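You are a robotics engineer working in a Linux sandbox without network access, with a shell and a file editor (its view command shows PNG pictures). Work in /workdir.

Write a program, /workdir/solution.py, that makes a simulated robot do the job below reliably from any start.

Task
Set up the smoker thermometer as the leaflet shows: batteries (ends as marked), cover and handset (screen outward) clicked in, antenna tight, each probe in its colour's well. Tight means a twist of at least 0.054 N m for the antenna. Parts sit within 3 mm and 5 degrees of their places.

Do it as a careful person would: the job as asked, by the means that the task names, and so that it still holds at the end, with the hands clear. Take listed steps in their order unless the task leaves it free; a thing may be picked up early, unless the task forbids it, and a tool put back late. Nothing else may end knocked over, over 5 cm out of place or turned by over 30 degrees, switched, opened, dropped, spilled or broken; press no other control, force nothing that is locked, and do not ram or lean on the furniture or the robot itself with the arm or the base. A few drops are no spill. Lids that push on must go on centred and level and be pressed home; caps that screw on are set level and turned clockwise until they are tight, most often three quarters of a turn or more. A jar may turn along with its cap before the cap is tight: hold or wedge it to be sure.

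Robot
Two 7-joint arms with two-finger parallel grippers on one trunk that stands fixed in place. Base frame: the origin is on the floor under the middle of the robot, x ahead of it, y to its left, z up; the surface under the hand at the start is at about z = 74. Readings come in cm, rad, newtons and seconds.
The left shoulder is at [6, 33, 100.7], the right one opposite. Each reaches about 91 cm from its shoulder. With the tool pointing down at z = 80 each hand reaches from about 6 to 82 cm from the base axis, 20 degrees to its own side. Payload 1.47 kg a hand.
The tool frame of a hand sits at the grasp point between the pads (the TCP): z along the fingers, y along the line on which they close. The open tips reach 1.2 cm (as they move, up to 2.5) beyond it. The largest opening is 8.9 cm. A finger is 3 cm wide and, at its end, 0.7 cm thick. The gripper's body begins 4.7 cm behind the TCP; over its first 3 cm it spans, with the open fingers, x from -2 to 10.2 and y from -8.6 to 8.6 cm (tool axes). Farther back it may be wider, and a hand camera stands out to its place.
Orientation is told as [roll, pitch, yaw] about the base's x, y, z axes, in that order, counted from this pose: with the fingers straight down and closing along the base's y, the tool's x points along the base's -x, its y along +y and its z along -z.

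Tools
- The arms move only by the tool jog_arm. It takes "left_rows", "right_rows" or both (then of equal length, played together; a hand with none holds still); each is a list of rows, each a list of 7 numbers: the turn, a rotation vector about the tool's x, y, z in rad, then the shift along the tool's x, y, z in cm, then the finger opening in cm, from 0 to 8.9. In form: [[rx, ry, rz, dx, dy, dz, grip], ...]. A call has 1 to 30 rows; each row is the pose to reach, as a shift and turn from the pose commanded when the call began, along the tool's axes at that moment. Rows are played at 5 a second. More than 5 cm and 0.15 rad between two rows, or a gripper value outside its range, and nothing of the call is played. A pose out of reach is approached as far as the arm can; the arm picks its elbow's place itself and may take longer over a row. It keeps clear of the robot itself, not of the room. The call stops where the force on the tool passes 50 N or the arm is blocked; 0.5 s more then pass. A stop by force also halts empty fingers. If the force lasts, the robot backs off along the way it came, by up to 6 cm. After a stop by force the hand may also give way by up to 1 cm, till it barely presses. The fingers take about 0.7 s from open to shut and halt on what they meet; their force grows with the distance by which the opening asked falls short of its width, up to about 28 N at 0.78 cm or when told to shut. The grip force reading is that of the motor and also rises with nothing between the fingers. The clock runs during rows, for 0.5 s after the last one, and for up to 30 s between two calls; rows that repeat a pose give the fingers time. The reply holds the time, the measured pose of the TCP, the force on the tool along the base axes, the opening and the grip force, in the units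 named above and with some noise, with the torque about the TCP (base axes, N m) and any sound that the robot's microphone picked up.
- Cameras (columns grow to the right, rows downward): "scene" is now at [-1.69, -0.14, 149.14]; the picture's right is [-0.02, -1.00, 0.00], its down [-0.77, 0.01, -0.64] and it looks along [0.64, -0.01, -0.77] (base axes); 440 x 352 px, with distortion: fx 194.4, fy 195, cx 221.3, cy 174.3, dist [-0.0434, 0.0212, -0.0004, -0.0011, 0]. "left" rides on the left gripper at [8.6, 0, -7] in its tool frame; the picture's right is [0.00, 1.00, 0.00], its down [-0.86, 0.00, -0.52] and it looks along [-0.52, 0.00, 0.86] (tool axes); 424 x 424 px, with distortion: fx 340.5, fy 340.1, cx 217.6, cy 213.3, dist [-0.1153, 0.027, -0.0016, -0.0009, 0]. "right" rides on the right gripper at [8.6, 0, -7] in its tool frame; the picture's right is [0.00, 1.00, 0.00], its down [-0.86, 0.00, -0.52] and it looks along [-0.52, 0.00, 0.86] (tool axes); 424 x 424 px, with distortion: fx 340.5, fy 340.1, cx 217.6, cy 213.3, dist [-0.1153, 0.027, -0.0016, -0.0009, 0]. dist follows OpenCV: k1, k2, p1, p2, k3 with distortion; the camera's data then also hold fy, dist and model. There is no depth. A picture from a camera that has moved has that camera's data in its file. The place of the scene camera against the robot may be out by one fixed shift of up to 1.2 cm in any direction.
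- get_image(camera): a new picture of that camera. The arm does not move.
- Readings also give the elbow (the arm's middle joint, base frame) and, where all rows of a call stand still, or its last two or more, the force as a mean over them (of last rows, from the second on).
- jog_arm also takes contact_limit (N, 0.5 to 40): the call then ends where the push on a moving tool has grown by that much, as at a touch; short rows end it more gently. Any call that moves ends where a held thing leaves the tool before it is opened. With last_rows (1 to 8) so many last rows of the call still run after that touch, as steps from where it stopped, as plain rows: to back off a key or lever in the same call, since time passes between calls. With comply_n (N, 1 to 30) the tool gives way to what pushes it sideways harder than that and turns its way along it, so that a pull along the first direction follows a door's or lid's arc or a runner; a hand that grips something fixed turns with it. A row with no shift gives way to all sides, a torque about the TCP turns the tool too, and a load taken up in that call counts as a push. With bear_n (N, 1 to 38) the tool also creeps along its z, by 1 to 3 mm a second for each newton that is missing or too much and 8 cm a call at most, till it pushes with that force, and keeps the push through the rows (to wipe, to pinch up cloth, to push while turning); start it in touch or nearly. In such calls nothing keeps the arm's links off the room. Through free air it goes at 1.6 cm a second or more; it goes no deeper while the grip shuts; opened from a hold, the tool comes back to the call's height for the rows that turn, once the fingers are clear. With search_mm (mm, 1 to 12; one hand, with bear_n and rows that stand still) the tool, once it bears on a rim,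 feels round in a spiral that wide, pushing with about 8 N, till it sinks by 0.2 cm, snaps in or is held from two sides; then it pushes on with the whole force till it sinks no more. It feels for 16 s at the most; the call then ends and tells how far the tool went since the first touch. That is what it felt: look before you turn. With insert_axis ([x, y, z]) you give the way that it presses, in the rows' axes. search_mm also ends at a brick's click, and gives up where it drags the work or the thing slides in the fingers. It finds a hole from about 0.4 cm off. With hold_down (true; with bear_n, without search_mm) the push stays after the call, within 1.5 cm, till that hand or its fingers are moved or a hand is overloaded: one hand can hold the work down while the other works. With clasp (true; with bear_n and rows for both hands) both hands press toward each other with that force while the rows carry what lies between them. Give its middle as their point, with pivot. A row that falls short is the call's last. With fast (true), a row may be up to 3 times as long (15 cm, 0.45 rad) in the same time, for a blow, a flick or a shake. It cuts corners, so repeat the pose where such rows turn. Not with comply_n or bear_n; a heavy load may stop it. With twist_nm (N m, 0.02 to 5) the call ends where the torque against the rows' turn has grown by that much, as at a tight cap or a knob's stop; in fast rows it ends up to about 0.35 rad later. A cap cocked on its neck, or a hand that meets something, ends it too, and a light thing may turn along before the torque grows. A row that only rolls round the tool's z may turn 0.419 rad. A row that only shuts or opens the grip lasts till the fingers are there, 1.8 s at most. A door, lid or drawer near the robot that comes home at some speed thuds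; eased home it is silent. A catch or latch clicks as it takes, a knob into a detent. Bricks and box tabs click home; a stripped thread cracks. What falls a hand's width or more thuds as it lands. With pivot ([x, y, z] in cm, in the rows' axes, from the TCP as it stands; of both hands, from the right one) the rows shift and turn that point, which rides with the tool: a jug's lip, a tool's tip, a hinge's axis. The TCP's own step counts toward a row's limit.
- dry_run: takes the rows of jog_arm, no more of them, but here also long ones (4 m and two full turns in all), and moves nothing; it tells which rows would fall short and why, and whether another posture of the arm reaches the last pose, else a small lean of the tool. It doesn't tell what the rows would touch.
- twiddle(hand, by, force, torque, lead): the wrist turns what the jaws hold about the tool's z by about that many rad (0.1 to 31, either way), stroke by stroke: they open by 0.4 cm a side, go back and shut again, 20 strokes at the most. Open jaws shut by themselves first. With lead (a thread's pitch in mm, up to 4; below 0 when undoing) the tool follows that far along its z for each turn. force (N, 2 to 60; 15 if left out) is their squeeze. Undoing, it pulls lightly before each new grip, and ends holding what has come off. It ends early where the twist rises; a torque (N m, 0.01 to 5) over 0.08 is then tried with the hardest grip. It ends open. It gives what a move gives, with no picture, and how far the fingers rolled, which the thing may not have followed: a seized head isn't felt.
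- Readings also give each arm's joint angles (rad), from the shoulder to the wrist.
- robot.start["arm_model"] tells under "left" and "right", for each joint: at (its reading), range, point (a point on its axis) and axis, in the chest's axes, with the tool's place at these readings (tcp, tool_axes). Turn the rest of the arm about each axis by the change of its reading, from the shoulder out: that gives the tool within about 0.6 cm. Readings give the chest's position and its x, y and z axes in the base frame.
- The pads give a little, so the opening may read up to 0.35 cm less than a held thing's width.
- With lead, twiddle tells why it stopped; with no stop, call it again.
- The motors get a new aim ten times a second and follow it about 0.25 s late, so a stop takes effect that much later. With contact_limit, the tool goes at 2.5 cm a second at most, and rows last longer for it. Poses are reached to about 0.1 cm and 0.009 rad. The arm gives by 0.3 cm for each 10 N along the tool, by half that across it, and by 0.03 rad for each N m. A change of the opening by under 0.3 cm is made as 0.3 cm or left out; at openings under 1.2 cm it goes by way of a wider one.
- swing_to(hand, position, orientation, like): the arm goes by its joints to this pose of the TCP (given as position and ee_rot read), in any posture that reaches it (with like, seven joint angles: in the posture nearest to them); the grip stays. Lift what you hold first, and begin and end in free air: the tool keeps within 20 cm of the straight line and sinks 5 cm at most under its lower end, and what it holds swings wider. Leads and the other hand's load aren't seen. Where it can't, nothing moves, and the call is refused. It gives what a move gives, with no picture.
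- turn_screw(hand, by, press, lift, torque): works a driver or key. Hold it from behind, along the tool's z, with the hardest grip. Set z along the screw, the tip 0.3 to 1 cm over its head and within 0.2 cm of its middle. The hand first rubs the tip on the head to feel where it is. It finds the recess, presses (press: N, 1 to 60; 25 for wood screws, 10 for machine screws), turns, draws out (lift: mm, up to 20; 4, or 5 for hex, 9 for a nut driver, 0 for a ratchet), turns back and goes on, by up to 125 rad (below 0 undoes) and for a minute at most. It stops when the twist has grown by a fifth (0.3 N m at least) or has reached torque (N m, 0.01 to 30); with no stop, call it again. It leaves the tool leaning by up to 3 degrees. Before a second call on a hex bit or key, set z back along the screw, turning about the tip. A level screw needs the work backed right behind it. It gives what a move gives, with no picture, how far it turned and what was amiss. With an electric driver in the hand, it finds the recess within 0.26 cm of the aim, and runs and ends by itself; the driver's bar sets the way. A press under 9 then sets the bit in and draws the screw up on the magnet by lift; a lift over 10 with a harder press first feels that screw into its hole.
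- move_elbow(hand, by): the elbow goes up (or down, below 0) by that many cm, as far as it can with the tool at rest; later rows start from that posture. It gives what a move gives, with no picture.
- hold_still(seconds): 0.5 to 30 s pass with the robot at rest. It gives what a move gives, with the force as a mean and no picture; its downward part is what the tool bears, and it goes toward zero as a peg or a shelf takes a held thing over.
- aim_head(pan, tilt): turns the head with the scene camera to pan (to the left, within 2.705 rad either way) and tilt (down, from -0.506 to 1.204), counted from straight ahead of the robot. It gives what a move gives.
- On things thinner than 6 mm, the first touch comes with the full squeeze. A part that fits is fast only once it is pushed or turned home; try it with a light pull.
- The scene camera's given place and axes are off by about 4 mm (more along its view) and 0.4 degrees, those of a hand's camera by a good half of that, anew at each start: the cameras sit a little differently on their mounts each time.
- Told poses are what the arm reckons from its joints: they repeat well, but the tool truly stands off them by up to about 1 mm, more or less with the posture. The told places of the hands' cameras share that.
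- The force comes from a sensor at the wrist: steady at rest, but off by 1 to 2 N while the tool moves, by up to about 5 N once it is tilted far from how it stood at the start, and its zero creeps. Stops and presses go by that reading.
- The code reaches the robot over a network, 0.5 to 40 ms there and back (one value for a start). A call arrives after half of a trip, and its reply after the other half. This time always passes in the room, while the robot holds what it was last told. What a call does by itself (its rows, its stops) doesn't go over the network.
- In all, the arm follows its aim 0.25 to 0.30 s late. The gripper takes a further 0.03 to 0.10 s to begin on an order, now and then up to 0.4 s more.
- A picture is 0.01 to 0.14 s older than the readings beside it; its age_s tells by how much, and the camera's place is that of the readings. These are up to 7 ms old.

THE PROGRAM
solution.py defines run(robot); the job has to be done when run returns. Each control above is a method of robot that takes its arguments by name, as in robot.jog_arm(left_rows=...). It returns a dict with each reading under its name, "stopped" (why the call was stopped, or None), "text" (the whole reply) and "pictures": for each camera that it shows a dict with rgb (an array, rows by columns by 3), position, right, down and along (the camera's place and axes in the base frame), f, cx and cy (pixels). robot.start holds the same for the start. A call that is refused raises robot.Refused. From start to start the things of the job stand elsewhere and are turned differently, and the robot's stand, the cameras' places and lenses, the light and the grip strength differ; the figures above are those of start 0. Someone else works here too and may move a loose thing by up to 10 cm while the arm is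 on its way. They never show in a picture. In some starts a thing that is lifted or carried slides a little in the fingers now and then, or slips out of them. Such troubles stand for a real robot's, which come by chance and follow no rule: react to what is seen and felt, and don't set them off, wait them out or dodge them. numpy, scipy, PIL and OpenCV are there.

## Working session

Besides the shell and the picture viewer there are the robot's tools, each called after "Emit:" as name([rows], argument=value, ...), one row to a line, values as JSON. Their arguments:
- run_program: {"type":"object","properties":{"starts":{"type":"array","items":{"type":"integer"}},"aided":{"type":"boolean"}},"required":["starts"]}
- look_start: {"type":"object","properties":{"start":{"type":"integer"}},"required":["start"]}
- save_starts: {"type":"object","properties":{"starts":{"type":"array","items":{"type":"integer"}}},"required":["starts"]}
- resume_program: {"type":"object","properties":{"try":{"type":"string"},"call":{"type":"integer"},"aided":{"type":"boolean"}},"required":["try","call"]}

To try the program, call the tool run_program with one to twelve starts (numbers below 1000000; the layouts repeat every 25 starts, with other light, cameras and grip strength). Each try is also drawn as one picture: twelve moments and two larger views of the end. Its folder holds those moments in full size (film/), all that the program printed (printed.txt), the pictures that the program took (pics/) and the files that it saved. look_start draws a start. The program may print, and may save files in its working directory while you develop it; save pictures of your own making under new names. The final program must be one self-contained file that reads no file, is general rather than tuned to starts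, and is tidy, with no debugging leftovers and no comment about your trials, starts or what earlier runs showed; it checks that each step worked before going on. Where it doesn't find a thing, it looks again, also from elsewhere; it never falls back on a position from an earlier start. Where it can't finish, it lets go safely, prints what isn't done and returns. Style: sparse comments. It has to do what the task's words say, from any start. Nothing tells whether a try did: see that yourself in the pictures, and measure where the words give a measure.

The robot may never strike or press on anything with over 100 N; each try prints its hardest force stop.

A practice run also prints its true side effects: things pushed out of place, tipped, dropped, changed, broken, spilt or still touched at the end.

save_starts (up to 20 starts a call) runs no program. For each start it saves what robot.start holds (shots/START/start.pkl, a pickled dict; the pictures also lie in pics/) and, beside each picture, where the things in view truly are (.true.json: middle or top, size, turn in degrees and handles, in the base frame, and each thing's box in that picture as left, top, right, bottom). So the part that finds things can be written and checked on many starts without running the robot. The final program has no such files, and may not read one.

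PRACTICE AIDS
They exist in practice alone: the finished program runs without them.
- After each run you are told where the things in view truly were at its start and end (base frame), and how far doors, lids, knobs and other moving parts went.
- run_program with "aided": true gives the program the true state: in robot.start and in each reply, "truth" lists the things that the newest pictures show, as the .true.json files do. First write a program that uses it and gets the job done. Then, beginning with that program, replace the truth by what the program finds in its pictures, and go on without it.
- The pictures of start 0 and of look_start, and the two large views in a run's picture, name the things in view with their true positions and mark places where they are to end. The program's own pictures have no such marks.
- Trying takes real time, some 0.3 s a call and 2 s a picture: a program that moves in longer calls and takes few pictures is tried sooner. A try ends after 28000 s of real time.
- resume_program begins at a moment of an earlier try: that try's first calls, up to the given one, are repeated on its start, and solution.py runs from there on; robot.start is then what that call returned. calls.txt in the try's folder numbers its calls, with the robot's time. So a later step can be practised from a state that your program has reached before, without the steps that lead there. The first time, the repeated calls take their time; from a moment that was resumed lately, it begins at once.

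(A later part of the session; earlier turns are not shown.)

```bash
cd /workdir && cat src/h_planning.py
```

```text
# ---------------------------------------------------------------- planning

Choice = namedtuple('Choice', 'cost arm grasp tool', defaults=(None, None, None))
NO_CHOICE = Choice(np.inf)
SHUT = Grasp(None, 0.0, 0.0, 0)
HANDOVER_COST, DETOUR_COST = 5, 14
NUDGE_GAP = 0.6


def cheapest(choices):
    return min(choices, key=lambda c: c.cost, default=NO_CHOICE)


class Planner(World):
    """Chooses arms, grasps and tool poses."""

    def best_tool(self, arm, grasp, tools, way, around, bound=np.inf, watched=None, margin=GRAZE):
        """The cheapest of the tool poses at which the fingers have room to open, shut and go that way."""
        ranked = []
        for T in tools[tools[:, 2, 2] < -0.45]:
            slack = min(arm.chain.slack(T), arm.chain.slack(shift(way) @ T))
            if slack > 0.9:
                effort = angle_between(T, arm.aim) / 6 + distance(T, arm.aim) / 100
                ranked.append((lean(T) / 0.35 + 0.6 * max(0, 3.5 - slack) + effort, T))
        best, hand = Choice(bound), gripper(grasp.opening, grasp.width)
        for cost, T in sorted(ranked, key=lambda r: r[0]):
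            if cost > best.cost:
                break
            if gap(moved(T, hand), self.floors, 0.5) < 0.05 or gap(moved(T, hand), around, 0.5) < margin:
                continue
            passed = [shift(u * way) @ T for u in np.linspace(0, 1, 3 + int(np.linalg.norm(way[:2]) / 2))]
            passed += [P @ shift(-4 * Z) for P in (passed[0], passed[-1])]
            room = gap(np.vstack([moved(P, hand) for P in passed]), around, 2.5)
            cost += 0.5 / (max(room, 0) + 0.15) + 30 * max(-room, 0)
            if watched is not None:
                cost += 2 * hidden(watched, (shift(way) @ T @ arm.camera)[:3, 3], around).mean()
            if room > margin and cost < best.cost and self.can_take(arm, T):
                best = Choice(cost, arm, grasp, T)
        return best if best.arm else NO_CHOICE

    @staticmethod
    def can_take(arm, T):
        q = arm.chain.posture(T)
        return q is not None and abs(q[6]) < arm.chain.high[6] - 0.15

    def plan_seat(self, arm, part, grasp, bound=np.inf):
        """The tool pose at which a part, held with this grasp, has gone into its place."""
        entered, rise = raised(self.dock @ part.seat, part.entry), max(part.rim - part.entry + 1.5, 4)
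        tools, watched = entered @ np.array(part.turns) @ grasp.tool, apply(raised(entered, rise), [part.middle])
        return self.best_tool(arm, grasp._replace(opening=grasp.width + 0.5), tools, rise * Z, self.solids(part),
                              bound, watched)

    def takers(self, arm, part):
        """The grasps with which an arm can seat a part, the cheapest first."""
        seats = [(g, self.plan_seat(arm, part, g)) for g in part.grasps if g.opening > g.width + 1.5]
        return sorted((Choice(grasp.cost + seat.cost, arm, grasp) for grasp, seat in seats if seat.arm),
                      key=lambda c: c.cost)

    @staticmethod
    def fit_together(giving, taking):
        """Whether two hands can hold a part at once, and either can open."""
        between = inv(giving.tool) @ taking.tool
        return gap(gripper(round(min(giving.width + 1.4, OPEN), 1), giving.width),
                   moved(between, gripper(taking.opening, taking.width))) > 0.3

    def clear_height(self, part):
        """How far a part has to be lifted to come free."""
        around = self.solids(part)
        for height in np.arange(3, 14, 0.5):
            if gap(moved(raised(part.place, height), part.shape), around) > 1.4:
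                return height
        return 3

    def plan_pick(self, part, margin, near=None):
        """The best way to pick a part up, with an eye to how it gets to its place; near is an earlier choice."""
        around, rise = self.solids(part), self.clear_height(part) * Z
        best, takers = NO_CHOICE, {}
        for grasp in sorted(part.grasps, key=lambda g: g.cost):
            tools = part.place @ np.array(part.turns) @ grasp.tool
            if near:
                tools = tools[(abs(tools - near.tool) <= (0.25, 0.25, 0.25, 1.3)).all((1, 2))]
            for arm in [near.arm] if near else self.arms:
                pick = self.best_tool(arm, grasp, tools, rise, around, best.cost - grasp.cost - 0.2, margin=margin)
                if not pick.arm:
                    continue
                cost = grasp.cost + pick.cost + sum(2 for T in part.failed if np.allclose(T, pick.tool, atol=0.3))
                cost += sum(4 for a, T in part.awkward if a is arm and angle_between(T, grasp.tool) < 0.2)
                onward = min(self.plan_seat(arm, part, grasp, best.cost - cost).cost, DETOUR_COST)
                if part.large and onward > HANDOVER_COST and cost + HANDOVER_COST < best.cost:
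                    other = self.other(arm)
                    if other not in takers:
                        takers[other] = self.takers(other, part)
                    taker = next((c for c in takers[other] if self.fit_together(grasp, c.grasp)), NO_CHOICE)
                    onward = min(onward, HANDOVER_COST + taker.cost / 2)
                best = cheapest([best, pick._replace(cost=cost + onward)])
        return best

    def plan_handover(self, giver, grasp):
        """The other arm's grasp and the giver's pose for passing a part over, or None."""
        taker = self.other(giver)
        toward = unit(taker.chain.shoulder - giver.chain.shoulder)
        for choice in self.takers(taker, giver.part):
            if not self.fit_together(grasp, choice.grasp):
                continue
            a, b = grasp.tool[:3, 2], choice.grasp.tool[:3, 2]
            axes = frame(a - b, a + b + 1e-3 * grasp.tool[:3, 0], giver.part.middle)
            for tilt, x, z in product((0, 20, -20, 45, -45, 90, -90), (41, 36), (14, 20)):
                T = frame(toward, rot(tilt * DEG * Y) @ -Z, (x, 0, TABLE_Z + z)) @ inv(axes)
                ends = ((giver, T @ grasp.tool), (taker, T @ choice.grasp.tool))
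                if all(gap(moved(tool, gripper(OPEN)), np.vstack([self.solids(), self.floors])) > 3
                       and self.can_take(arm, tool) and self.can_take(arm, tool @ shift(-7 * Z)) for arm, tool in ends):
                    return choice.grasp, T @ grasp.tool
        return None

    def plan_show(self, arm):
        """A pose that holds a part out toward the other hand, with the pads level."""
        toward = unit(self.other(arm).chain.shoulder - arm.chain.shoulder)
        poses = [turn(yaw * DEG * Z) @ frame(sense * X, toward, (0, 0, 0)) for yaw in (0, 25, -25) for sense in (1, -1)]
        for T in poses:
            T = shift((42, 0, TABLE_Z + 20) - apply(T @ arm.part.held, arm.part.middle)) @ T
            if self.can_take(arm, T) and gap(arm.solids(T), self.solids()) > 3:
                return T
        raise Trouble(f'no way to show the {arm.part.name}')

    def plan_rest(self, arm, grasp):
        """The tool pose for laying the held part down in the open."""
        part, choices = arm.part, []
        around, grasp = self.solids(), grasp._replace(opening=min(grasp.width + 1.2, OPEN))
        flips = part.flips if part.marks else part.flips[:1]
        for rank, (rest, flip) in enumerate(product(part.rests[:1] if part.round else part.rests, flips)):
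            for (x, y), yaw in product(RESTING_PLACES, range(0, 360, 45)):
                T = pose(rot(yaw * DEG * Z) @ rest) @ flip
                T = shift(apply(self.board, (x, y, -BOARD_THICKNESS)) - apply(T, part.middle) * [1, 1, 0]
                          - apply(T, corners(part.shape))[..., 2].min() * Z) @ T
                cost = abs(y) / 16 + rank + angle_between(T, self.dock @ part.seat) / 3
                if cost < cheapest(choices).cost and gap(moved(T, part.shape), around) > 3.5:
                    choice = self.best_tool(arm, grasp, T @ np.array(part.turns) @ grasp.tool, 4 * Z, around,
                                            cheapest(choices).cost - cost)
                    choices.append(choice._replace(cost=choice.cost + cost))
        return cheapest(choices)

    def plan_poke(self, part, point):
        """The tool pose that has the shut fingertips on the point."""
        tools = []
        for yaw, pitch in product(range(0, 360, 90), (0, 15, -15)):
            R = pointing_down(heading(self.dock) + yaw * DEG, pitch * DEG)
            tools.append(pose(R, point - R @ [-1.4 * np.sign(pitch), 0, tip_reach(0)]))
        return cheapest(self.best_tool(arm, SHUT, np.array(tools), 3 * Z, self.solids(part)) for arm in self.arms)

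    @staticmethod
    def fingertips(point, along, lead):
        """Tool poses that have the shut fingertips down at the point, with the edge that is foremost along lead."""
        across, tips, tools = np.cross(Z, along), np.array(oblong(-1.5, 1.5, -0.7, 0.7, tip_reach(0))), []
        for yaw, pitch, roll in product(range(0, 360, 15), range(-45, 46, 15), range(-30, 31, 10)):
            R = rot(roll * DEG * along) @ rot(-pitch * DEG * across) @ pointing_down(
                np.arctan2(along[1], along[0]) + yaw * DEG)
            Q = tips @ R.T
            front = Q[Q @ lead > (Q @ lead).max() - 0.3]
            breadth = np.ptp(front @ across)
            if breadth > 1.2 if lead[2] else front[:, 2].mean() - Q[:, 2].min() < 0.8 or pitch > 0:
                tools += [pose(R, point + aside * across - np.r_[front.mean(0)[:2], Q[:, 2].min()])
                          for aside in (0, 0.5, -0.5) + (1, -1, 1.3, -1.3) * int(breadth > 2.5)]
        return np.array(tools)

    def nudges(self, part):
        """Groups of a direction and the tool poses for it: pushes from behind, and last drags from on top."""
        P = apply(part.place, corners(part.shape)).reshape(-1, 3)
        own = [unit(a * [1, 1, 0]) for a in part.place[:3, [2] if part.round else [0, 1, 2]].T if abs(a[2]) < 0.3]
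        others = [a for a in self.board[:3, :2].T if all(abs(a @ b) < 0.99 for b in own)]
        reach = grown(gripper(0), 0.2)
        for axes in (own, others):
            pushes = []
            for direction in axes + [-a for a in axes]:
                rear = P[P @ direction < (P @ direction).min() + 1.5].mean(0)
                behind = rear + direction * (((P - rear) @ direction).min() - NUDGE_GAP)
                behind[2] = P[:, 2].min() + 0.3
                tools = self.fingertips(behind, direction, direction)
                spot = np.r_[rear[:2], min(rear[2], behind[2] + 0.4), 1]
                enter, leave = ray_hits((np.linalg.inv(tools) @ spot)[:, :3], direction @ tools[:, :3, :3], reach)
                pushes.append((direction, tools[(enter < leave).any(1)]))
            yield False, pushes
        if own:
            top = np.r_[apply(part.place, part.middle)[:2], P[:, 2].max()]
            tools = np.vstack([self.fingertips(top + k * own[0], own[0], -Z) for k in (0, 0.6, -0.6)])
            yield True, [(sense * axis, tools) for axis in own + others for sense in (1, -1)]

    def plan_nudge(self, part):
        """A move along the surface that takes a hemmed-in part toward where it can be grasped."""
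        start, around = part.place, self.solids(part)
        bulk = part.shape[:1] if isinstance(part, Probe) else part.shape
        for dragging, open_ways in self.nudges(part):
            for length in (1.5, 3, 5, 8, 11, 15, 20):
                for direction, tools in open_ways[:]:
                    rolls = dragging and part.round and abs(direction @ start[:3, 2]) < 0.8
                    way = (3 if rolls else length + NUDGE_GAP) * direction
                    swept = [moved(shift(u * direction) @ start, bulk) for u in np.arange(length + 0.6)]
                    plan = NO_CHOICE
                    if gap(np.vstack(swept), np.vstack([around, self.floors])) > -0.3:
                        plan = cheapest(self.best_tool(arm, SHUT, tools, way, around) for arm in self.arms)
                    if not plan.arm:
                        open_ways = [w for w in open_ways if w[0] is not direction]
                        continue
                    part.place = shift(length * direction) @ start
                    helps, part.place = self.plan_pick(part, max(part.margin, 0.1)).arm, start
                    if helps:
                        return plan, way, dragging
        return None
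```

```bash
cd /workdir && cat src/i_job.py
```

```text
# ---------------------------------------------------------------- the job

HOPS = [[(0, 0), (1, 0), (-1, 0), (0, 1), (0, -1)],
        [(0, 0), (2, 0), (-2, 0), (1, 1), (-1, -1), (1, -1), (-1, 1)],
        [(0, 0), (3, 0), (-3, 0), (0, 2), (0, -2), (2, 1), (-2, -1), (2, -1), (-2, 1)]]
TIGHT_NM = 0.08


class Job(Planner):
    def present_grasp(self, arm):
        return Grasp(inv(arm.part.held), arm.gripped_width, arm.gripped_width, 0)

    def take(self, arm, part, grasp, tool):
        """Shuts the fingers on a part and checks that they have it."""
        miss = (inv(arm.pose) @ tool)[:3, 3]
        arm.set_grip(0.0)
        self.views = []
        if abs(arm.width - grasp.width + 0.05) > 0.3:
            if arm.width > grasp.width:
                part.keep_clearer()
            arm.set_grip(grasp.opening)
            arm.back_off()
            raise Trouble(f'the fingers missed the {part.name}')
        if part.holder:
            part.holder.part = None
        arm.part, arm.gripped, arm.gripped_width = part, arm.width, grasp.width
        part.holder, part.held, part.faint = arm, shift(miss * [1, 0, 1]) @ inv(grasp.tool), False

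    def let_go(self, arm, spare):
        part = arm.part
        part.place, part.views = part.levelled(arm.pose @ part.held), []
        part.holder = arm.part = None
        self.views = []
        arm.set_grip(min(arm.gripped_width + spare, OPEN))
        arm.back_off()

    def hover(self, arm, tool, opening=3.0):
        """Brings the hand to where its camera has a close view of what it is to grasp."""
        self.make_room(arm)
        for back, rise in ((6, 0), (4.5, 0), (3, 4), (3.5, 0), (0, 6), (4, 8)):
            T = arm.above(tool @ shift(-back * Z), rise, False)
            if gap(moved(T, gripper(opening)), self.obstacles(arm)) > 0.3 and arm.chain.posture(T) is not None:
                arm.set_grip(min(arm.grip, opening))
                arm.travel(T)
                return arm.set_grip(opening)
        raise Trouble('there is no room over the part')

    def confirm(self, part, view):
        """Checks in a close picture that a part still lies where it did, and refines its pose."""
        blocks = self.solids(part)
        T, score = refine(part, part.place, [view], blocks, (12, 8, 4, 2), (0.4, 0.4, 0.08, 0.05, 0.05, 0.1))
        shifted = np.linalg.norm(apply(T, part.middle) - apply(part.place, part.middle))
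        if score < 0.45 or shifted > 0.45 or angle_between(T, part.place) > 0.12:
            self.lose(part)
            self.views = []
            raise Trouble(f'the {part.name} is not where it was')
        views = part.views + [view]
        if len(views) > 1:
            T = refine(part, T, views, blocks, (4, 3, 2), (0.3, 0.3, 0.3, 0.1, 0.1, 0.1))[0]
        if len(views) > 1 and part.two_faced:
            T = best_flip(part, T, views, blocks, self.floors)[0]
        part.place = settled(part, T, view, blocks, self.floors)

    def close_in(self, arm, tool):
        """Moves in along the fingers, gently; tells whether it got there."""
        arm.line(tool @ shift(-3.5 * Z), step=1, rest=1)
        if arm.touch(arm.exactly(tool @ shift(-1.2 * Z)), 3.5, 0.4) or arm.touch(arm.exactly(tool), 3):
            arm.line(arm.aim @ shift(-0.08 * Z), rest=1)
        return distance(arm.pose, tool) < 0.35

    def nudge(self, part, plan, way, dragging):
        """Pushes or drags a hemmed-in part toward where it can be grasped."""
        arm, before = plan.arm, apply(part.place, part.middle)
        self.hover(arm, plan.tool)
        self.confirm(part, arm.picture())
        arm.set_grip(0.0)
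        if self.close_in(arm, shift(apply(part.place, part.middle) - before) @ plan.tool):
            start = arm.aim
            if dragging:
                arm.drag(way)
            else:
                arm.touch(shift(way) @ start, 5, 0.3)
            part.place = shift((arm.aim - start)[:3, 3] * [1, 1, 0] - NUDGE_GAP * unit(way)) @ part.place
            arm.step(0.6 * Z if dragging else -0.4 * unit(way))
        arm.back_off()
        self.views = []
        self.find(part)

    def lift(self, part, plan):
        arm, rise = plan.arm, self.clear_height(part)
        arm.set_grip(plan.grasp.opening)
        if not self.close_in(arm, plan.tool):
            arm.back_off()
            part.keep_clearer()
            raise Trouble(f'the fingers met something on the way to the {part.name}')
        self.take(arm, part, plan.grasp, plan.tool)
        part.source, part.margin = (part.place, rise), GRAZE
        if arm.touch(raised(arm.aim, rise), 14, 0.5):
            self.let_go(arm, 0.6)
            raise Trouble(f'the {part.name} is caught')

    def pick(self, part):
        """Hovers over the part and takes it with the grasp that a close picture bears out."""
        for _ in range(8):
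            plan = self.plan_pick(part, part.margin)
            if not plan.arm:
                nudge = self.plan_nudge(part)
                if nudge:
                    self.nudge(part, *nudge)
                elif part.margin == GRAZE:
                    break
                part.margin = GRAZE
                continue
            try:
                self.hover(plan.arm, plan.tool, max(plan.grasp.opening, 3.0))
                self.confirm(part, plan.arm.picture())
                close = self.plan_pick(part, part.margin, plan)
                if close.cost < plan.cost + 4:
                    return self.lift(part, close)
            finally:
                if not part.holder:
                    part.failed.append(plan.tool)
        raise Trouble(f'no way to grasp the {part.name}')

    def lay_down(self, arm):
        """Lays the held part down in the open, or else where it came from."""
        part, grasp = arm.part, self.present_grasp(arm)
        part.awkward.append((arm, grasp.tool))
        plan, rise = self.plan_rest(arm, grasp), 3
        if not plan.arm:
            place, rise = part.source
            plan = self.best_tool(arm, grasp, place @ np.array(part.turns) @ grasp.tool, rise * Z, self.solids())
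        if not plan.arm:
            raise Trouble(f'no place to lay the {part.name} down')
        arm.travel(raised(plan.tool, rise + 1))
        arm.lower(rise + 1.4)
        self.let_go(arm, 1.2)

    def examine(self, arm):
        """Shows the held part to the other hand's camera, to learn how it lies in the fingers."""
        part, other = arm.part, self.other(arm)
        arm.travel(self.plan_show(arm))
        views, blocks = [arm.picture()], moved(arm.pose, np.vstack([gripper(OPEN)[:3], fingers(arm.width)]))
        self.sharing = True
        for _ in range(2):
            T = arm.pose @ part.held
            marks = apply(T, corners(grown(part.shape, 0.15))).reshape(-1, 3)
            for _ in range(2):
                views.append(self.look(apply(T, part.middle), 23, marks, views[1:], [other], part.facing(T)))
            found = slid_pose(part, T, arm.pose, views, blocks)
            part.held = inv(arm.pose) @ found
            if part.facing(T) is None or part.facing(T) @ part.facing(found) > 0:
                break
        self.sharing = False

    def hand_over(self, giver):
        """Passes the part to the other hand; tells whether there was a way to."""
        part, taker = giver.part, self.other(giver)
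        for _ in range(3):
            plan = self.plan_handover(giver, self.present_grasp(giver))
            if plan is None:
                return False
            grasp, shown = plan
            giver.travel(shown)
            own = giver.picture()
            self.sharing = True
            taker.set_grip(grasp.opening)
            taker.travel(giver.aim @ part.held @ grasp.tool @ shift(-7 * Z))
            view, blocks = taker.picture(), moved(giver.pose, fingers(giver.width))
            meant = giver.pose @ part.held
            T, score = refine(part, meant, [own, view], blocks, (12, 8, 4, 2), (0.3, 0.3, 0.3, 0.05, 0.05, 0.05))
            part.held = inv(giver.pose) @ T
            if score > 0.45 and angle_between(T, meant) < 0.3 and self.fit_together(self.present_grasp(giver), grasp):
                break
            self.sharing = False
        else:
            return False
        tool = T @ grasp.tool
        if not self.close_in(taker, tool):
            taker.back_off(7)
            raise Trouble(f'the hands could not meet at the {part.name}')
        self.take(taker, part, grasp, tool)
        giver.set_grip(min(giver.gripped_width + 1.4, OPEN))
        giver.back_off(8)
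        self.sharing = False
        return True

    def height(self, part):
        """How far a held part is above its seat."""
        return (part.holder.pose @ part.held)[2, 3] - (self.dock @ part.seat)[2, 3]

    def line_up(self, arm):
        """Holds the part over its place, going by the camera; gives the tool's pose for the place."""
        part = arm.part
        plan = self.plan_seat(arm, part, self.present_grasp(arm))
        for attempt in range(5):
            if not plan.arm:
                return None
            arm.travel(raised(plan.tool, part.rim - part.entry + 2.2))
            view, meant = arm.picture(), plan.tool
            self.refit_dock(view, moved(view.tool @ part.held, grown(part.shape, 0.5)))
            if part.large and attempt < 3:
                held = held_pose(part, view, self.solids())
                if held is None or distance(held, part.held) > 0.2 or angle_between(held, part.held) > 0.04:
                    self.examine(arm)
                    meant = arm.aim
                else:
                    part.held = held
            plan = self.plan_seat(arm, part, self.present_grasp(arm))
            if plan.arm and distance(plan.tool, meant) < 0.7 and angle_between(plan.tool, meant) < 0.06:
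                break
        return plan.tool

    def try_spot(self, arm, tool):
        """Lowers the part from just over the rim till it meets something."""
        part = arm.part
        over = raised(tool, part.rim - part.entry + 0.5)
        arm.line(raised(over, max(arm.aim[2, 3] - over[2, 3], 0)), step=0.6)
        if not arm.touch(over, 3.5, 0.4):
            arm.line(arm.exactly(over), rest=1)
            arm.lower(part.rim - part.entry + 0.9)
        if part.snug and part.entry + 0.2 < self.height(part) < part.rim + 0.3:
            arm.feel_round()
        for _ in range(3):
            before = self.height(part)
            if not part.entry + 0.25 < before < part.rim - 0.12:
                break
            arm.press(5, before - part.entry)
            if before - self.height(part) < 1:
                break

    def push_home(self, arm):
        """Presses on a part that has gone in; tells False if it turns out to stand on the rim."""
        part = arm.part
        if part.large:
            part.clicked = arm.press(28, self.height(part) + 0.3)
            if not part.clicked and self.height(part) > -0.15:
                return arm.touch(raised(arm.aim, 1), 2.5)
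        elif isinstance(part, Antenna):
            arm.press(5, 0.5)
        elif isinstance(part, Probe) and self.height(part) > 0.3:
            arm.press(6, self.height(part))
        return True

    def insert(self, arm):
        """Puts the part into its place, trying round about where it meets the rim."""
        part = arm.part
        inside = (part.entry + min(part.rim, 3)) / 2
        for attempt, hops in enumerate(HOPS):
            if attempt:
                arm.step(3 * Z, step=1)
                self.examine(arm)
            tool, left, sag = self.line_up(arm), hops[:3] if part.snug else hops[:], 0.0
            if tool is None:
                return False
            along = unit(np.cross(tool[:3, 1], Z))
            while left:
                a, b = 1.2 * part.play * np.array(left.pop(0))
                self.try_spot(arm, shift(a * along + b * np.cross(Z, along) + sag * Z) @ tool)
                if self.height(part) < inside:
                    if self.push_home(arm):
                        return True
                    break
                if not sag and 0.12 < self.height(part) - part.rim < 1.5:
                    left, sag = [hops[0]] + left, self.height(part) - part.rim
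                    part.held = inv(arm.pose) @ raised(arm.pose @ part.held, -sag)
                arm.step((part.rim + 0.5 - min(self.height(part), part.rim)) * Z, step=0.4)
        raise Trouble(f'the {part.name} would not go in')

    def bring(self, part):
        """Gets a part from wherever it lies into its place, still held."""
        for _ in range(5):
            if not part.holder:
                if part.place is None or not part.views:
                    self.find(part)
                self.pick(part)
            if isinstance(part, Handset):
                self.examine(part.holder)
            if self.insert(part.holder):
                return part.holder
            if not (part.large and self.hand_over(part.holder)):
                self.lay_down(part.holder)
        raise Trouble(f'found no way to get the {part.name} to its place')

    def poke(self, part, force):
        """Presses a part home with the shut fingers."""
        seat = self.dock @ part.seat
        top = np.r_[seat[:2, 3], apply(seat, corners(part.shape))[..., 2].max()]
        plan = self.plan_poke(part, top + part.entry * Z)
        if not plan.arm:
            raise Trouble(f'no way to press on the {part.name}')
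        arm = plan.arm
        if distance(arm.aim, plan.tool) > 6 or angle_between(arm.aim, plan.tool) > 0.4:
            arm.travel(raised(plan.tool, 3))
        arm.set_grip(0.0)
        arm.line(arm.exactly(raised(plan.tool, 1.2)), step=1, rest=1)
        arm.lower(1.6 + part.entry)
        proud = arm.pose[2, 3] - plan.tool[2, 3] + part.entry
        clicked = proud < part.entry + 0.4 and arm.press(force, proud + 0.3)
        proud = arm.pose[2, 3] - plan.tool[2, 3] + part.entry
        arm.step(4 * Z, step=1)
        if abs(proud) > (0.45 if clicked else 0.1):
            raise Trouble(f'the {part.name} did not click in')

    def twist(self, arm):
        reply = self.call('hold_still', seconds=0.8)
        return np.array(reply[f'{arm.side}_torque']) @ arm.aim[:3, 2]

    def screw(self, part):
        """Turns the antenna down on its stud till it is tight."""
        part.place = raised(self.dock @ part.seat, part.entry)
        around, axial = self.solids(part), [g for g in part.grasps if g.tool[2, 2] < -0.999]
        plans = [self.best_tool(arm, g._replace(opening=2.2), part.place @ np.array(part.turns) @ g.tool, 3 * Z, around)
                 for arm in self.arms for g in axial]
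        plan = cheapest(p._replace(cost=p.cost + p.grasp.cost) for p in plans if p.arm)
        if not plan.arm:
            raise Trouble('no way to turn the antenna')
        arm, before = plan.arm, self.dock
        self.hover(arm, plan.tool)
        view = arm.picture()
        self.refit_dock(view)
        tool, part.place = self.dock @ inv(before) @ plan.tool, self.dock @ inv(before) @ part.place
        self.confirm(part, view)
        if not self.close_in(arm, tool):
            arm.back_off()
            raise Trouble('the antenna does not stand on its stud')
        arm.line(arm.exactly(tool), rest=1)
        tight = False
        for _ in range(3):
            reply = self.call('twiddle', hand=arm.side, by=31, force=15, torque=0.07, lead=1.1)
            arm.aim, arm.grip = arm.pose, arm.width
            tight = arm.width > 1 and reply['stopped'] and self.tighten(arm)
            if tight or arm.width < 1:
                break
        arm.set_grip(2.6)
        arm.back_off(5.5)
        if not tight:
            raise Trouble('the antenna did not get tight')

    def tighten(self, arm):
        """Turns on with the hardest grip; tells whether the twist got to what is needed."""
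        room = arm.chain.high[6] - arm.joints[6] * np.sign(arm.chain.axes[6] @ arm.chain.tool[:3, 2])
        if room < 1.6:
            arm.line(arm.aim @ turn((room - 1.6) * Z))
        idle, twists = self.twist(arm), []
        arm.set_grip(0.0)
        while len(twists) < 10 and sum(twists[-2:]) < 2 * TIGHT_NM and abs(arm.width - 1.25) < 0.35:
            arm.line(arm.aim @ turn(0.1 * Z))
            twists.append(abs(self.twist(arm) - idle))
        arm.set_grip(2.2)
        return max(twists, default=0) >= TIGHT_NM or (len(twists) > 4 and np.mean(twists[-4:]) > 0.062)

    def near_seat(self, part):
        if part.place is None or part.holder:
            return False
        seat = self.dock @ part.seat
        offset = apply(part.place, part.middle) - apply(seat, part.middle)
        skew = min(angle_between(part.place, seat @ t) for t in part.turns)
        return np.hypot(*offset[:2]) < 0.45 and abs(offset[2] - part.entry / 2) < part.entry / 2 + 0.35 and skew < 0.2

    def seated(self, part):
        """Whether a part is seen in its place, and the right way round."""
        views = []
        for _ in range(2):
            seat = self.dock @ part.seat
            marks = apply(seat, corners(grown(part.shape, 0.15))).reshape(-1, 3)
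            views = self.views_of(apply(seat, part.middle), 27, marks[marks[:, 2] > marks[:, 2].max() - 1.4], 2, views,
                                  part.facing(seat))
            for view in views:
                self.refit_dock(view)
            seat, blocks = self.dock @ part.seat, self.solids(part)
            T, score = refine(part, seat, views, blocks, (5, 3, 2), (0.2, 0.2, 0.2, 0.03, 0.03, 0.03))
            if score > part.proof and np.linalg.norm(apply(T, part.middle) - apply(seat, part.middle)) < 0.35:
                return not isinstance(part, Handset) or np.argmin(
                    [mismatch(part, seat @ flip, views, blocks) for flip in part.flips]) == 0
        return False

    def install(self, part):
        if not part.holder and not part.views:
            self.find(part)
        if part.tone == 'dark' and not self.bare_views:
            self.bare_views = self.dock_views(2)
        part.clicked = False
        if not self.near_seat(part):
            arm = self.bring(part)
            part.clicked &= self.height(part) < 0.4
            self.let_go(arm, 0.5 if isinstance(part, Battery) else 1.0)
        if isinstance(part, Antenna):
            self.screw(part)
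        elif not isinstance(part, Probe) and not part.clicked:
            self.poke(part, 28 if part.large else 20)
        part.place, part.done, self.views, self.bare_views = self.dock @ part.seat, True, [], []
        self.bay_open &= not isinstance(part, Cover)

    def free_hand(self, arm):
        if arm.part and arm.width < 0.3:
            self.lose(arm.part)
            arm.set_grip(3.0)
        elif arm.part:
            arm.gripped = arm.width
            self.lay_down(arm)

    def recover(self, part):
        """Frees the hands and forgets what is no longer sure."""
        self.sharing, self.views = False, []
        if part:
            part.views = []
            for arm in self.arms:
                self.free_hand(arm)
            self.check_dock()

    def insist(self, step, part=None):
        """Does a step, and does it anew after a mishap."""
        trouble = None
        for _ in range(8):
            try:
                if trouble:
                    self.recover(part)
                return step(part) if part else step()
            except Lost:
                raise
            except Trouble as error:
                print(f'{error}; trying again')
                trouble = error
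        raise trouble

    def list_parts(self):
        views = [v for v in self.views if np.linalg.norm(v.pose[:3, 3] - self.dock[:3, 3]) < 45]
        batteries = [Battery('battery', frame(-Z, plus_side(views, self.dock, x) * Y, (x, BAY_Y, BAY_FLOOR + 0.7)),
                             (-3, 25, 0)) for x in SLOTS]
        cover = Cover('cover', shift([0, BAY_Y, DECK + 0.1]), (-3, 25, 0))
        antenna = Antenna('antenna', shift(STUD), (8.5, 17.5, 6))
        antenna.stands = [shift([8.5, 17.5, 0])]
        probes = [Probe(colour) for colour in WELLS]
        handset = Handset('handset', shift(POCKET + 3.9 * Z), (-4, -23, 0))
        self.parts = [*batteries, cover, antenna, *probes, handset]
        for part in [*probes, handset, antenna, cover, *batteries]:
            try:
                self.find(part)
            except Lost as error:
                print(f'{error}; looking again when its turn comes')

    def complete(self, parts):
        """Installs the parts and looks them over; whatever is amiss is done again."""
        for _ in range(3):
            while not all(part.done for part in parts):
                left = [part for part in parts if not part.done]
                self.insist(self.install, min(left, key=self.effort) if isinstance(left[0], Battery) else left[0])
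            amiss = [part for part in parts if not self.insist(self.seated, part)]
            if not amiss:
                return
            for part in amiss:
                print(f'the {part.name} is not in its place')
                part.done, part.views = False, []
        raise Trouble('a part does not stay in its place')

    def effort(self, part):
        return np.inf if part.place is None else self.plan_pick(part, part.margin).cost

    def work(self):
        self.insist(self.survey)
        self.list_parts()
        self.complete(self.parts[:len(SLOTS)])
        self.complete(self.parts[len(SLOTS):])

    def set_down(self, arm):
        """Lets go of a held part on whatever lies right below it."""
        if arm.part:
            arm.lower(arm.aim[2, 3] - TABLE_Z)
            self.let_go(arm, 1.2)

    def withdraw(self, arm):
        self.sharing = True
        if distance(arm.aim, arm.home) > 1:
            arm.travel(arm.home)

    def finish(self):
        """Leaves both hands empty and clear of the work."""
        for step, arm in product((self.free_hand, self.set_down, self.withdraw, self.withdraw), self.arms):
            try:
                step(arm)
            except Trouble as error:
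                print(error)


def run(robot):
    job = Job(robot)
    try:
        job.work()
    except Trouble as error:
        left = [part.name for part in job.parts if not part.done] or ['the last check' if job.parts else 'everything']
        print(f'Stopped: {error}. Not done: {", ".join(left)}.')
    finally:
        job.finish()
```

```bash
cd /workdir && grep -n -i "50 N\|force" runs/048_start277/trace.txt | head; cat dev/g.sh dev/f.sh tr.sh; cat dev/lib.py; cat dev/ml.py
```

```text
185: 172.7     . jog_arm l 10 2.5 p[64.05 -5.96 79.8 ] w1.40 F[0.8 0.2 0.1] stopped in row 10 (left hand): the force on the tool changed by as much as was asked; the commanded pose now lies on the row's line, as far along as t 
186: 173.9     . jog_arm l 2 2.5 p[64.04 -5.96 79.77] w1.40 F[1.4 0.3 0.4] stopped in row 2 (left hand): the force on the tool changed by as much as was asked; the commanded pose now lies on the row's line, as far along as th 
200: 189.4   . jog_arm r 11 2.5 p[64.22 -6.   80.78] w0.00 F[0.4 0.  0.6] stopped in row 9 (right hand): the force on the tool changed by as much as was asked; the commanded pose now lies on the row's line, as far along as t 
201: 190.5   . jog_arm r 5 2.5 p[64.23 -6.   80.77] w0.00 F[ 0.2 -0.1  1.1] stopped in row 3 (right hand): the force on the tool changed by as much as was asked; the commanded pose now lies on the row's line, as far along as t 
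241: 231.7     . jog_arm r 10 2.5 p[66.92 -5.93 79.9 ] w1.40 F[ 0.6 -0.2  0.5] stopped in row 10 (right hand): the force on the tool changed by as much as was asked; the commanded pose now lies on the row's line, as far along as  
242: 232.8     . jog_arm r 3 2.5 p[66.92 -5.93 79.9 ] w1.40 F[ 0.5 -0.1  0.7] stopped in row 3 (right hand): the force on the tool changed by as much as was asked; the commanded pose now lies on the row's line, as far along as t 
253: 239.8   . jog_arm r 11 2.5 p[66.92 -5.9  80.8 ] w0.00 F[ 0.2 -0.4  0.6] stopped in row 8 (right hand): the force on the tool changed by as much as was asked; the commanded pose now lies on the row's line, as far along as t 
254: 241.0   . jog_arm r 5 2.5 p[66.94 -5.89 80.77] w0.00 F[ 0.5 -0.2  0.7] stopped in row 3 (right hand): the force on the tool changed by as much as was asked; the commanded pose now lies on the row's line, as far along as t 
296: 288.4     . jog_arm l 10 2.5 p[61.53 -6.08 80.53] w1.40 F[0.  1.  0.1] stopped in row 6 (left hand): the force on the tool changed by as much as was asked; the commanded pose now lies on the row's line, as far along as th 
297: 290.3     . jog_arm l 6 2.5 p[61.54 -5.99 79.75] w1.40 F[0.8 0.8 0.8] stopped in row 6 (left hand): the force on the tool changed by as much as was asked; the commanded pose now lies on the row's line, as far along as th 
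# g run pattern nlines [width]: trace after a pattern, without the routine lines
g () { sh /workdir/tr.sh $1 0 9999 ${4:-150} | awk -v p="$2" '$0~p{f=1} f' | grep -v "^ *[0-9.]* \. \|>install\|!install\|!bring\|>bring\|>find\|<find\|>recover\|refit\|>close_in\|>hover\|>confirm\|>pick\|inspect_dock\|plan_pick Choice(inf\|!confirm\|!take\|!insert\|>nudge" | sed 's/x\[[^]]*\] //' | awk '/picture/{printf "p%s ",$3;next}{print}' | head -$3; }
f () 
{ 
    grep -v "^ *[0-9.]* *\. \|picture" runs/$1/trace.txt | sed -e 's/  */ /g; s/\[ /[/g; s/ \]/]/g' | awk -v a=$2 -v b=$3 '$1>=a && $1<=b' | cut -c1-${4:-170}
}
# tr.sh run t0 t1 [width]
awk -v a=$2 -v b=$3 '$1>=a && $1<=b' /workdir/runs/*$1/trace.txt | sed -e 's/  */ /g; s/\[ /[/g; s/ \]/]/g; s/jog_arm //; s/-0\.\([] ]\)/0\1/g; s/\([0-9]\)\.\([] ]\)/\1\2/g' | cut -c1-${4:-150}
import pickle,glob,sys,time,types
sys.path.insert(0,'/workdir/dev')
for f in sorted(glob.glob('/workdir/src/[a-x]_*.py')): exec(compile(open(f).read(),f,'exec'))
from cam0 import save
np.set_printoptions(suppress=True,linewidth=170,precision=3)
LENS=pose(np.c_[Y,np.cross([-.517,0,.856],Y),unit(np.array([-.517,0,.856]))],[8.6,0,-7]);LENS[:3,1]=unit(LENS[:3,1])
class FakeArm:
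    def __init__(s,side): s.side=side;s.camera=LENS;s.gains=np.ones(3);s.width=8.9
def load(run,src='cam'):
    log=pickle.load(open(glob.glob(f'/workdir/runs/*{run}/log.pkl')[-1],'rb'));arms={k:FakeArm(k) for k in('left','right')};V={}
    for i,c in enumerate(log):
        a=arms[c['side']];a.width=c['width'];a.pose=c['T'];v=View(c,a);v.truth=c.get('truth');v.name=c['name'];v.data=c
        V[c['name']]=V[i]=v
    return V,arms
def true_dock(V):
    for v in V.values():
        for t in v.truth:
            if t['name']=='thermometer dock': return pose(rot((t['yaw']+90)*DEG*Z),[*t['centre'][:2],75.2])
def overlay(v,items,scale=2,crop=None,gamma=.65):
    m=cv2.resize((255*(np.clip(v.rgb,0,255)/255.)**gamma).astype('u1'),None,fx=scale,fy=scale,interpolation=cv2.INTER_CUBIC)
    for body,T,blocks in items:
        C=inv(v.pose)@T;E=outline(v,body,C,moved(inv(v.pose),blocks))
        if not len(E): continue
        uv=v.pixels(apply(C,E[:,0]));tg,n,w=trace(v,v.rgb,E,C,2)
        for p,e,k in zip(uv,np.linalg.norm(tg-uv,axis=1),w): cv2.circle(m,tuple(((p+.5)*scale*4-2).astype(int)),5,(255,0,255) if k==0 else (0,255,255) if e<.6 else (0,0,255),-1,cv2.LINE_AA,2)
    if crop is not None:
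        c,r=crop;c=np.clip(c,r,424-r);m=m[int((c[1]-r)*scale):int((c[1]+r)*scale),int((c[0]-r)*scale):int((c[0]+r)*scale)].copy()
    return m
RUNS=[f.split('/')[-2][3:] for f in sorted(glob.glob('/workdir/runs/02[2-4]*/log.pkl'))]
def ready(run):
    V,arms=load(run,'T');cal=pickle.load(open('/workdir/dev/cal.pkl','rb'))
    for s,a in arms.items(): m,g,T=cal[run,s];a.camera=LENS@pose(rot(m[3:]),m[:3]);a.gains=g*.7;a.dock=T
    th={}
    for v in V.values():
        for t in v.truth: th[t['name'],tuple(t['centre'])]=t
    return V,arms,list(th.values())
def crop(v,P,r,scale,items=(),gamma=.8): return overlay(v,items,scale,(v.project(np.array(P,float)),r),gamma)
class _A: pass
class _Rb: pass
def replay(run,n):
    """views of a run, and a Job as it stood at picture n"""
    log=pickle.load(open(glob.glob(f'/workdir/runs/*{run}/log.pkl')[-1],'rb'));V=[]
    r=_Rb();r.start=pickle.load(open('/workdir/shots/%d/start.pkl'%(int(run.split('start')[1])%25),'rb'));J=Job(r)
    c=log[n];J.dock,J.board,J.leaflet=c['dock'],c['board'],c['leaflet']
    A={}
    for c in log:
        a=A.setdefault(c['side'],_A());a.side,a.width,a.pose,a.camera,a.gains=c['side'],c['width'],c['T'],c['camera'],c['gains']
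        v=View(c,a);v.data=c;v.truth=c['truth'];V.append(v)
    for a in J.arms:
        a.aim=a.home
        if a.side in A: a.camera=A[a.side].camera
    if log[n]['parts']:
        f=J.find;J.find=lambda p:None;J.views=V[:8];J.list_parts();J.find=f
        for p,(name,place,held,side) in zip(J.parts,log[n]['parts']): p.place,p.held=place,held
    return V,J
"""montage of logged pictures: ml.py cols scale run:name,name ..."""
import sys,pickle,glob,cv2,numpy as np
sys.path.insert(0,'/workdir/dev')
from cam0 import save
ims=[]
for a in sys.argv[3:]:
    r,_,names=a.partition(':')
    for f in sorted(glob.glob(f'/workdir/runs/*{r}/log.pkl')):
        for i,c in enumerate(pickle.load(open(f,'rb'))):
            if not names or c['name'] in names.split(',') or str(i) in names.split(','):
                m=cv2.resize(np.asarray(c['rgb']),None,fx=float(sys.argv[2]),fy=float(sys.argv[2]),interpolation=cv2.INTER_AREA if float(sys.argv[2])<1 else cv2.INTER_CUBIC).copy()
                cv2.putText(m,'%s %d %s'%(f.split('/')[-2][9:],i,c['name']),(3,12),0,.45,(0,255,255),1);ims.append(m)
save(ims,int(sys.argv[1]))
```

```bash
cd /workdir && grep -n "nudge" runs/048_start*/trace.txt | cut -c1-230 | head -50
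```

```text
runs/048_start266/trace.txt:699: 645.2    <plan_nudge [Choice(1.0 left T([72.86 15.69 76.88] x[-0.32  0.95 -0.04] z[ 0.17  0.01 -0.98]) open 0.0),[ 0.13 -2.1  -0.  ],False] 
runs/048_start266/trace.txt:700: 645.2    >nudge red probe Choice(1.0 left T([72.86 15.69 76.88] x[-0.32  0.95 -0.04] z[ 0.17  0.01 -0.98]) open 0.0) [ 0.13 -2.1  -0.  ] False
runs/048_start266/trace.txt:707: 651.6    !nudge Trouble('the red probe is not where it was')
runs/048_start266/trace.txt:749: 668.8    <plan_nudge [Choice(0.6 left T([72.12 15.49 76.73] x[-0.05  1.    0.  ] z[ 0.  0. -1.]) open 0.0),[ 0.12 -2.1   0.  ],False] 
runs/048_start266/trace.txt:750: 668.8    >nudge red probe Choice(0.6 left T([72.12 15.49 76.73] x[-0.05  1.    0.  ] z[ 0.  0. -1.]) open 0.0) [ 0.12 -2.1   0.  ] False
runs/048_start266/trace.txt:826: 717.0    <plan_nudge [Choice(1.5 left T([72.13 15.25 77.04] x[-0.03  0.97 -0.25] z[ 0.19 -0.25 -0.95]) open 0.0),[  1.13 -15.56  -0.  ],False] 
runs/048_start266/trace.txt:827: 717.0    >nudge red probe Choice(1.5 left T([72.13 15.25 77.04] x[-0.03  0.97 -0.25] z[ 0.19 -0.25 -0.95]) open 0.0) [  1.13 -15.56  -0.  ] False
runs/048_start268/trace.txt:578: 598.2    <plan_nudge [Choice(3.3 left T([71.89 13.55 78.3 ] x[ 0.39  0.92 -0.04] z[ 0.37 -0.2  -0.91]) open 0.0),[ 3.    0.01 -0.  ],True] 
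runs/048_start268/trace.txt:579: 598.2    >nudge red probe Choice(3.3 left T([71.89 13.55 78.3 ] x[ 0.39  0.92 -0.04] z[ 0.37 -0.2  -0.91]) open 0.0) [ 3.    0.01 -0.  ] True
runs/048_start268/trace.txt:621: 634.5    <plan_nudge [Choice(7.0 left T([74.3   0.88 76.95] x[ 0.09  0.97 -0.24] z[ 0.33 -0.26 -0.91]) open 0.0),[-0.03 15.6  -0.04],False] 
runs/048_start268/trace.txt:622: 634.5    >nudge red probe Choice(7.0 left T([74.3   0.88 76.95] x[ 0.09  0.97 -0.24] z[ 0.33 -0.26 -0.91]) open 0.0) [-0.03 15.6  -0.04] False
runs/048_start268/trace.txt:629: 657.6    !nudge Trouble('the red probe is not where it was')
runs/048_start268/trace.txt:673: 673.3    <plan_nudge [Choice(4.3 left T([74.14  0.9  77.05] x[ 0.09  0.97 -0.24] z[ 0.33 -0.26 -0.91]) open 0.0),[-0.02  8.6  -0.02],False] 
runs/048_start268/trace.txt:674: 673.3    >nudge red probe Choice(4.3 left T([74.14  0.9  77.05] x[ 0.09  0.97 -0.24] z[ 0.33 -0.26 -0.91]) open 0.0) [-0.02  8.6  -0.02] False
runs/048_start268/trace.txt:680: 691.1    !nudge Trouble('the red probe is not where it was')
runs/048_start269/trace.txt:314: 262.7    <plan_nudge [Choice(6.1 right T([76.97 -5.02 78.32] x[-0.13  0.71  0.7 ] z[ 0.12  0.71 -0.7 ]) open 0.0),[  0.07 -20.6   -0.  ],True] 
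runs/048_start269/trace.txt:315: 262.7    >nudge battery Choice(6.1 right T([76.97 -5.02 78.32] x[-0.13  0.71  0.7 ] z[ 0.12  0.71 -0.7 ]) open 0.0) [  0.07 -20.6   -0.  ] True
runs/048_start269/trace.txt:370: 340.9    <plan_nudge [Choice(4.0 right T([78.41 -6.23 78.3 ] x[-0.15 -0.84 -0.51] z[ 0.2   0.48 -0.85]) open 0.0),[-0.01  3.   -0.01],True] 
runs/048_start269/trace.txt:371: 340.9    >nudge battery Choice(4.0 right T([78.41 -6.23 78.3 ] x[-0.15 -0.84 -0.51] z[ 0.2   0.48 -0.85]) open 0.0) [-0.01  3.   -0.01] True
runs/048_start269/trace.txt:414: 395.2    <plan_nudge [Choice(4.3 right T([78.49 -5.05 78.27] x[-0.15 -0.84 -0.51] z[ 0.2   0.48 -0.85]) open 0.0),[-0.01  3.   -0.01],True] 
runs/048_start269/trace.txt:415: 395.2    >nudge battery Choice(4.3 right T([78.49 -5.05 78.27] x[-0.15 -0.84 -0.51] z[ 0.2   0.48 -0.85]) open 0.0) [-0.01  3.   -0.01] True
runs/048_start269/trace.txt:459: 447.8    <plan_nudge [Choice(4.2 right T([78.47 -4.05 78.26] x[-0.15 -0.84 -0.51] z[ 0.2   0.48 -0.85]) open 0.0),[-0.01  3.   -0.01],True] 
runs/048_start269/trace.txt:460: 447.8    >nudge battery Choice(4.2 right T([78.47 -4.05 78.26] x[-0.15 -0.84 -0.51] z[ 0.2   0.48 -0.85]) open 0.0) [-0.01  3.   -0.01] True
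runs/048_start269/trace.txt:502: 502.4    <plan_nudge [Choice(4.2 right T([78.45 -3.61 78.26] x[-0.15 -0.85 -0.51] z[ 0.2   0.48 -0.85]) open 0.0),[-0.01  3.   -0.01],True] 
runs/048_start269/trace.txt:503: 502.4    >nudge battery Choice(4.2 right T([78.45 -3.61 78.26] x[-0.15 -0.85 -0.51] z[ 0.2   0.48 -0.85]) open 0.0) [-0.01  3.   -0.01] True
runs/048_start269/trace.txt:537: 555.3    <plan_nudge [Choice(4.4 right T([77.46 -6.34 77.28] x[ 0.09 -0.87 -0.49] z[ 0.15  0.5  -0.85]) open 0.0),[-0.01  5.6  -0.02],False] 
runs/048_start269/trace.txt:538: 555.3    >nudge battery Choice(4.4 right T([77.46 -6.34 77.28] x[ 0.09 -0.87 -0.49] z[ 0.15  0.5  -0.85]) open 0.0) [-0.01  5.6  -0.02] False
runs/048_start269/trace.txt:570: 598.2    <plan_nudge [Choice(5.0 left T([77.21 -0.61 77.2 ] x[ 0.17  0.87 -0.47] z[ 0.3  -0.5  -0.81]) open 0.0),[-0.01  5.6  -0.02],False] 
runs/048_start269/trace.txt:571: 598.2    >nudge battery Choice(5.0 left T([77.21 -0.61 77.2 ] x[ 0.17  0.87 -0.47] z[ 0.3  -0.5  -0.81]) open 0.0) [-0.01  5.6  -0.02] False
runs/048_start269/trace.txt:887: 950.3    <plan_nudge [Choice(2.7 left T([78.02  0.41 77.16] x[ 0.17  0.87 -0.47] z[ 0.3  -0.5  -0.81]) open 0.0),[-0.02  8.6  -0.02],False] 
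runs/048_start269/trace.txt:888: 950.3    >nudge red probe Choice(2.7 left T([78.02  0.41 77.16] x[ 0.17  0.87 -0.47] z[ 0.3  -0.5  -0.81]) open 0.0) [-0.02  8.6  -0.02] False
runs/048_start269/trace.txt:930: 984.9    <plan_nudge [Choice(1.9 left T([79.02  7.61 77.05] x[ 0.09  0.97 -0.24] z[ 0.33 -0.26 -0.91]) open 0.0),[-0.02  8.6  -0.02],False] 
runs/048_start269/trace.txt:931: 984.9    >nudge red probe Choice(1.9 left T([79.02  7.61 77.05] x[ 0.09  0.97 -0.24] z[ 0.33 -0.26 -0.91]) open 0.0) [-0.02  8.6  -0.02] False
runs/048_start269/trace.txt:967:1017.9    <plan_nudge [Choice(2.0 left T([84.3  26.5  76.74] x[-0.  1. -0.] z[ 0.5   0.   -0.87]) open 0.0),[-2.1  -0.01 -0.  ],False] 
runs/048_start269/trace.txt:968:1017.9    >nudge red probe Choice(2.0 left T([84.3  26.5  76.74] x[-0.  1. -0.] z[ 0.5   0.   -0.87]) open 0.0) [-2.1  -0.01 -0.  ] False
runs/048_start269/trace.txt:975:1029.1    !nudge Trouble('the red probe is not where it was')
runs/048_start269/trace.txt:1010:1037.2    <plan_nudge [Choice(2.0 left T([84.26 25.55 76.74] x[-0.  1. -0.] z[ 0.5   0.   -0.87]) open 0.0),[-2.1  -0.01 -0.  ],False] 
runs/048_start269/trace.txt:1011:1037.2    >nudge red probe Choice(2.0 left T([84.26 25.55 76.74] x[-0.  1. -0.] z[ 0.5   0.   -0.87]) open 0.0) [-2.1  -0.01 -0.  ] False
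runs/048_start269/trace.txt:1018:1047.4    !nudge Trouble('the red probe is not where it was')
runs/048_start269/trace.txt:1053:1057.3    <plan_nudge [Choice(2.0 left T([84.27 25.55 76.76] x[-0.  1. -0.] z[ 0.5   0.   -0.87]) open 0.0),[-2.1  -0.01 -0.  ],False] 
runs/048_start269/trace.txt:1054:1057.3    >nudge red probe Choice(2.0 left T([84.27 25.55 76.76] x[-0.  1. -0.] z[ 0.5   0.   -0.87]) open 0.0) [-2.1  -0.01 -0.  ] False
runs/048_start269/trace.txt:1061:1070.6    !nudge Trouble('the red probe is not where it was')
runs/048_start269/trace.txt:1096:1078.8    <plan_nudge [Choice(2.0 left T([84.25 25.53 76.73] x[-0.  1. -0.] z[ 0.5   0.   -0.87]) open 0.0),[-2.1  -0.01 -0.  ],False] 
runs/048_start269/trace.txt:1097:1078.8    >nudge red probe Choice(2.0 left T([84.25 25.53 76.73] x[-0.  1. -0.] z[ 0.5   0.   -0.87]) open 0.0) [-2.1  -0.01 -0.  ] False
runs/048_start269/trace.txt:1104:1088.0    !nudge Trouble('the red probe is not where it was')
runs/048_start269/trace.txt:1139:1097.2    <plan_nudge [Choice(2.0 left T([84.24 25.54 76.72] x[-0.  1. -0.] z[ 0.5   0.   -0.87]) open 0.0),[-2.1  -0.01 -0.  ],False] 
runs/048_start269/trace.txt:1140:1097.2    >nudge red probe Choice(2.0 left T([84.24 25.54 76.72] x[-0.  1. -0.] z[ 0.5   0.   -0.87]) open 0.0) [-2.1  -0.01 -0.  ] False
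runs/048_start269/trace.txt:1147:1106.7    !nudge Trouble('the red probe is not where it was')
runs/048_start269/trace.txt:1182:1115.8    <plan_nudge [Choice(2.0 left T([84.28 26.01 76.68] x[-0.  1. -0.] z[ 0.5   0.   -0.87]) open 0.0),[-2.1  -0.01 -0.  ],False] 
runs/048_start269/trace.txt:1183:1115.8    >nudge red probe Choice(2.0 left T([84.28 26.01 76.68] x[-0.  1. -0.] z[ 0.5   0.   -0.87]) open 0.0) [-2.1  -0.01 -0.  ] False
```

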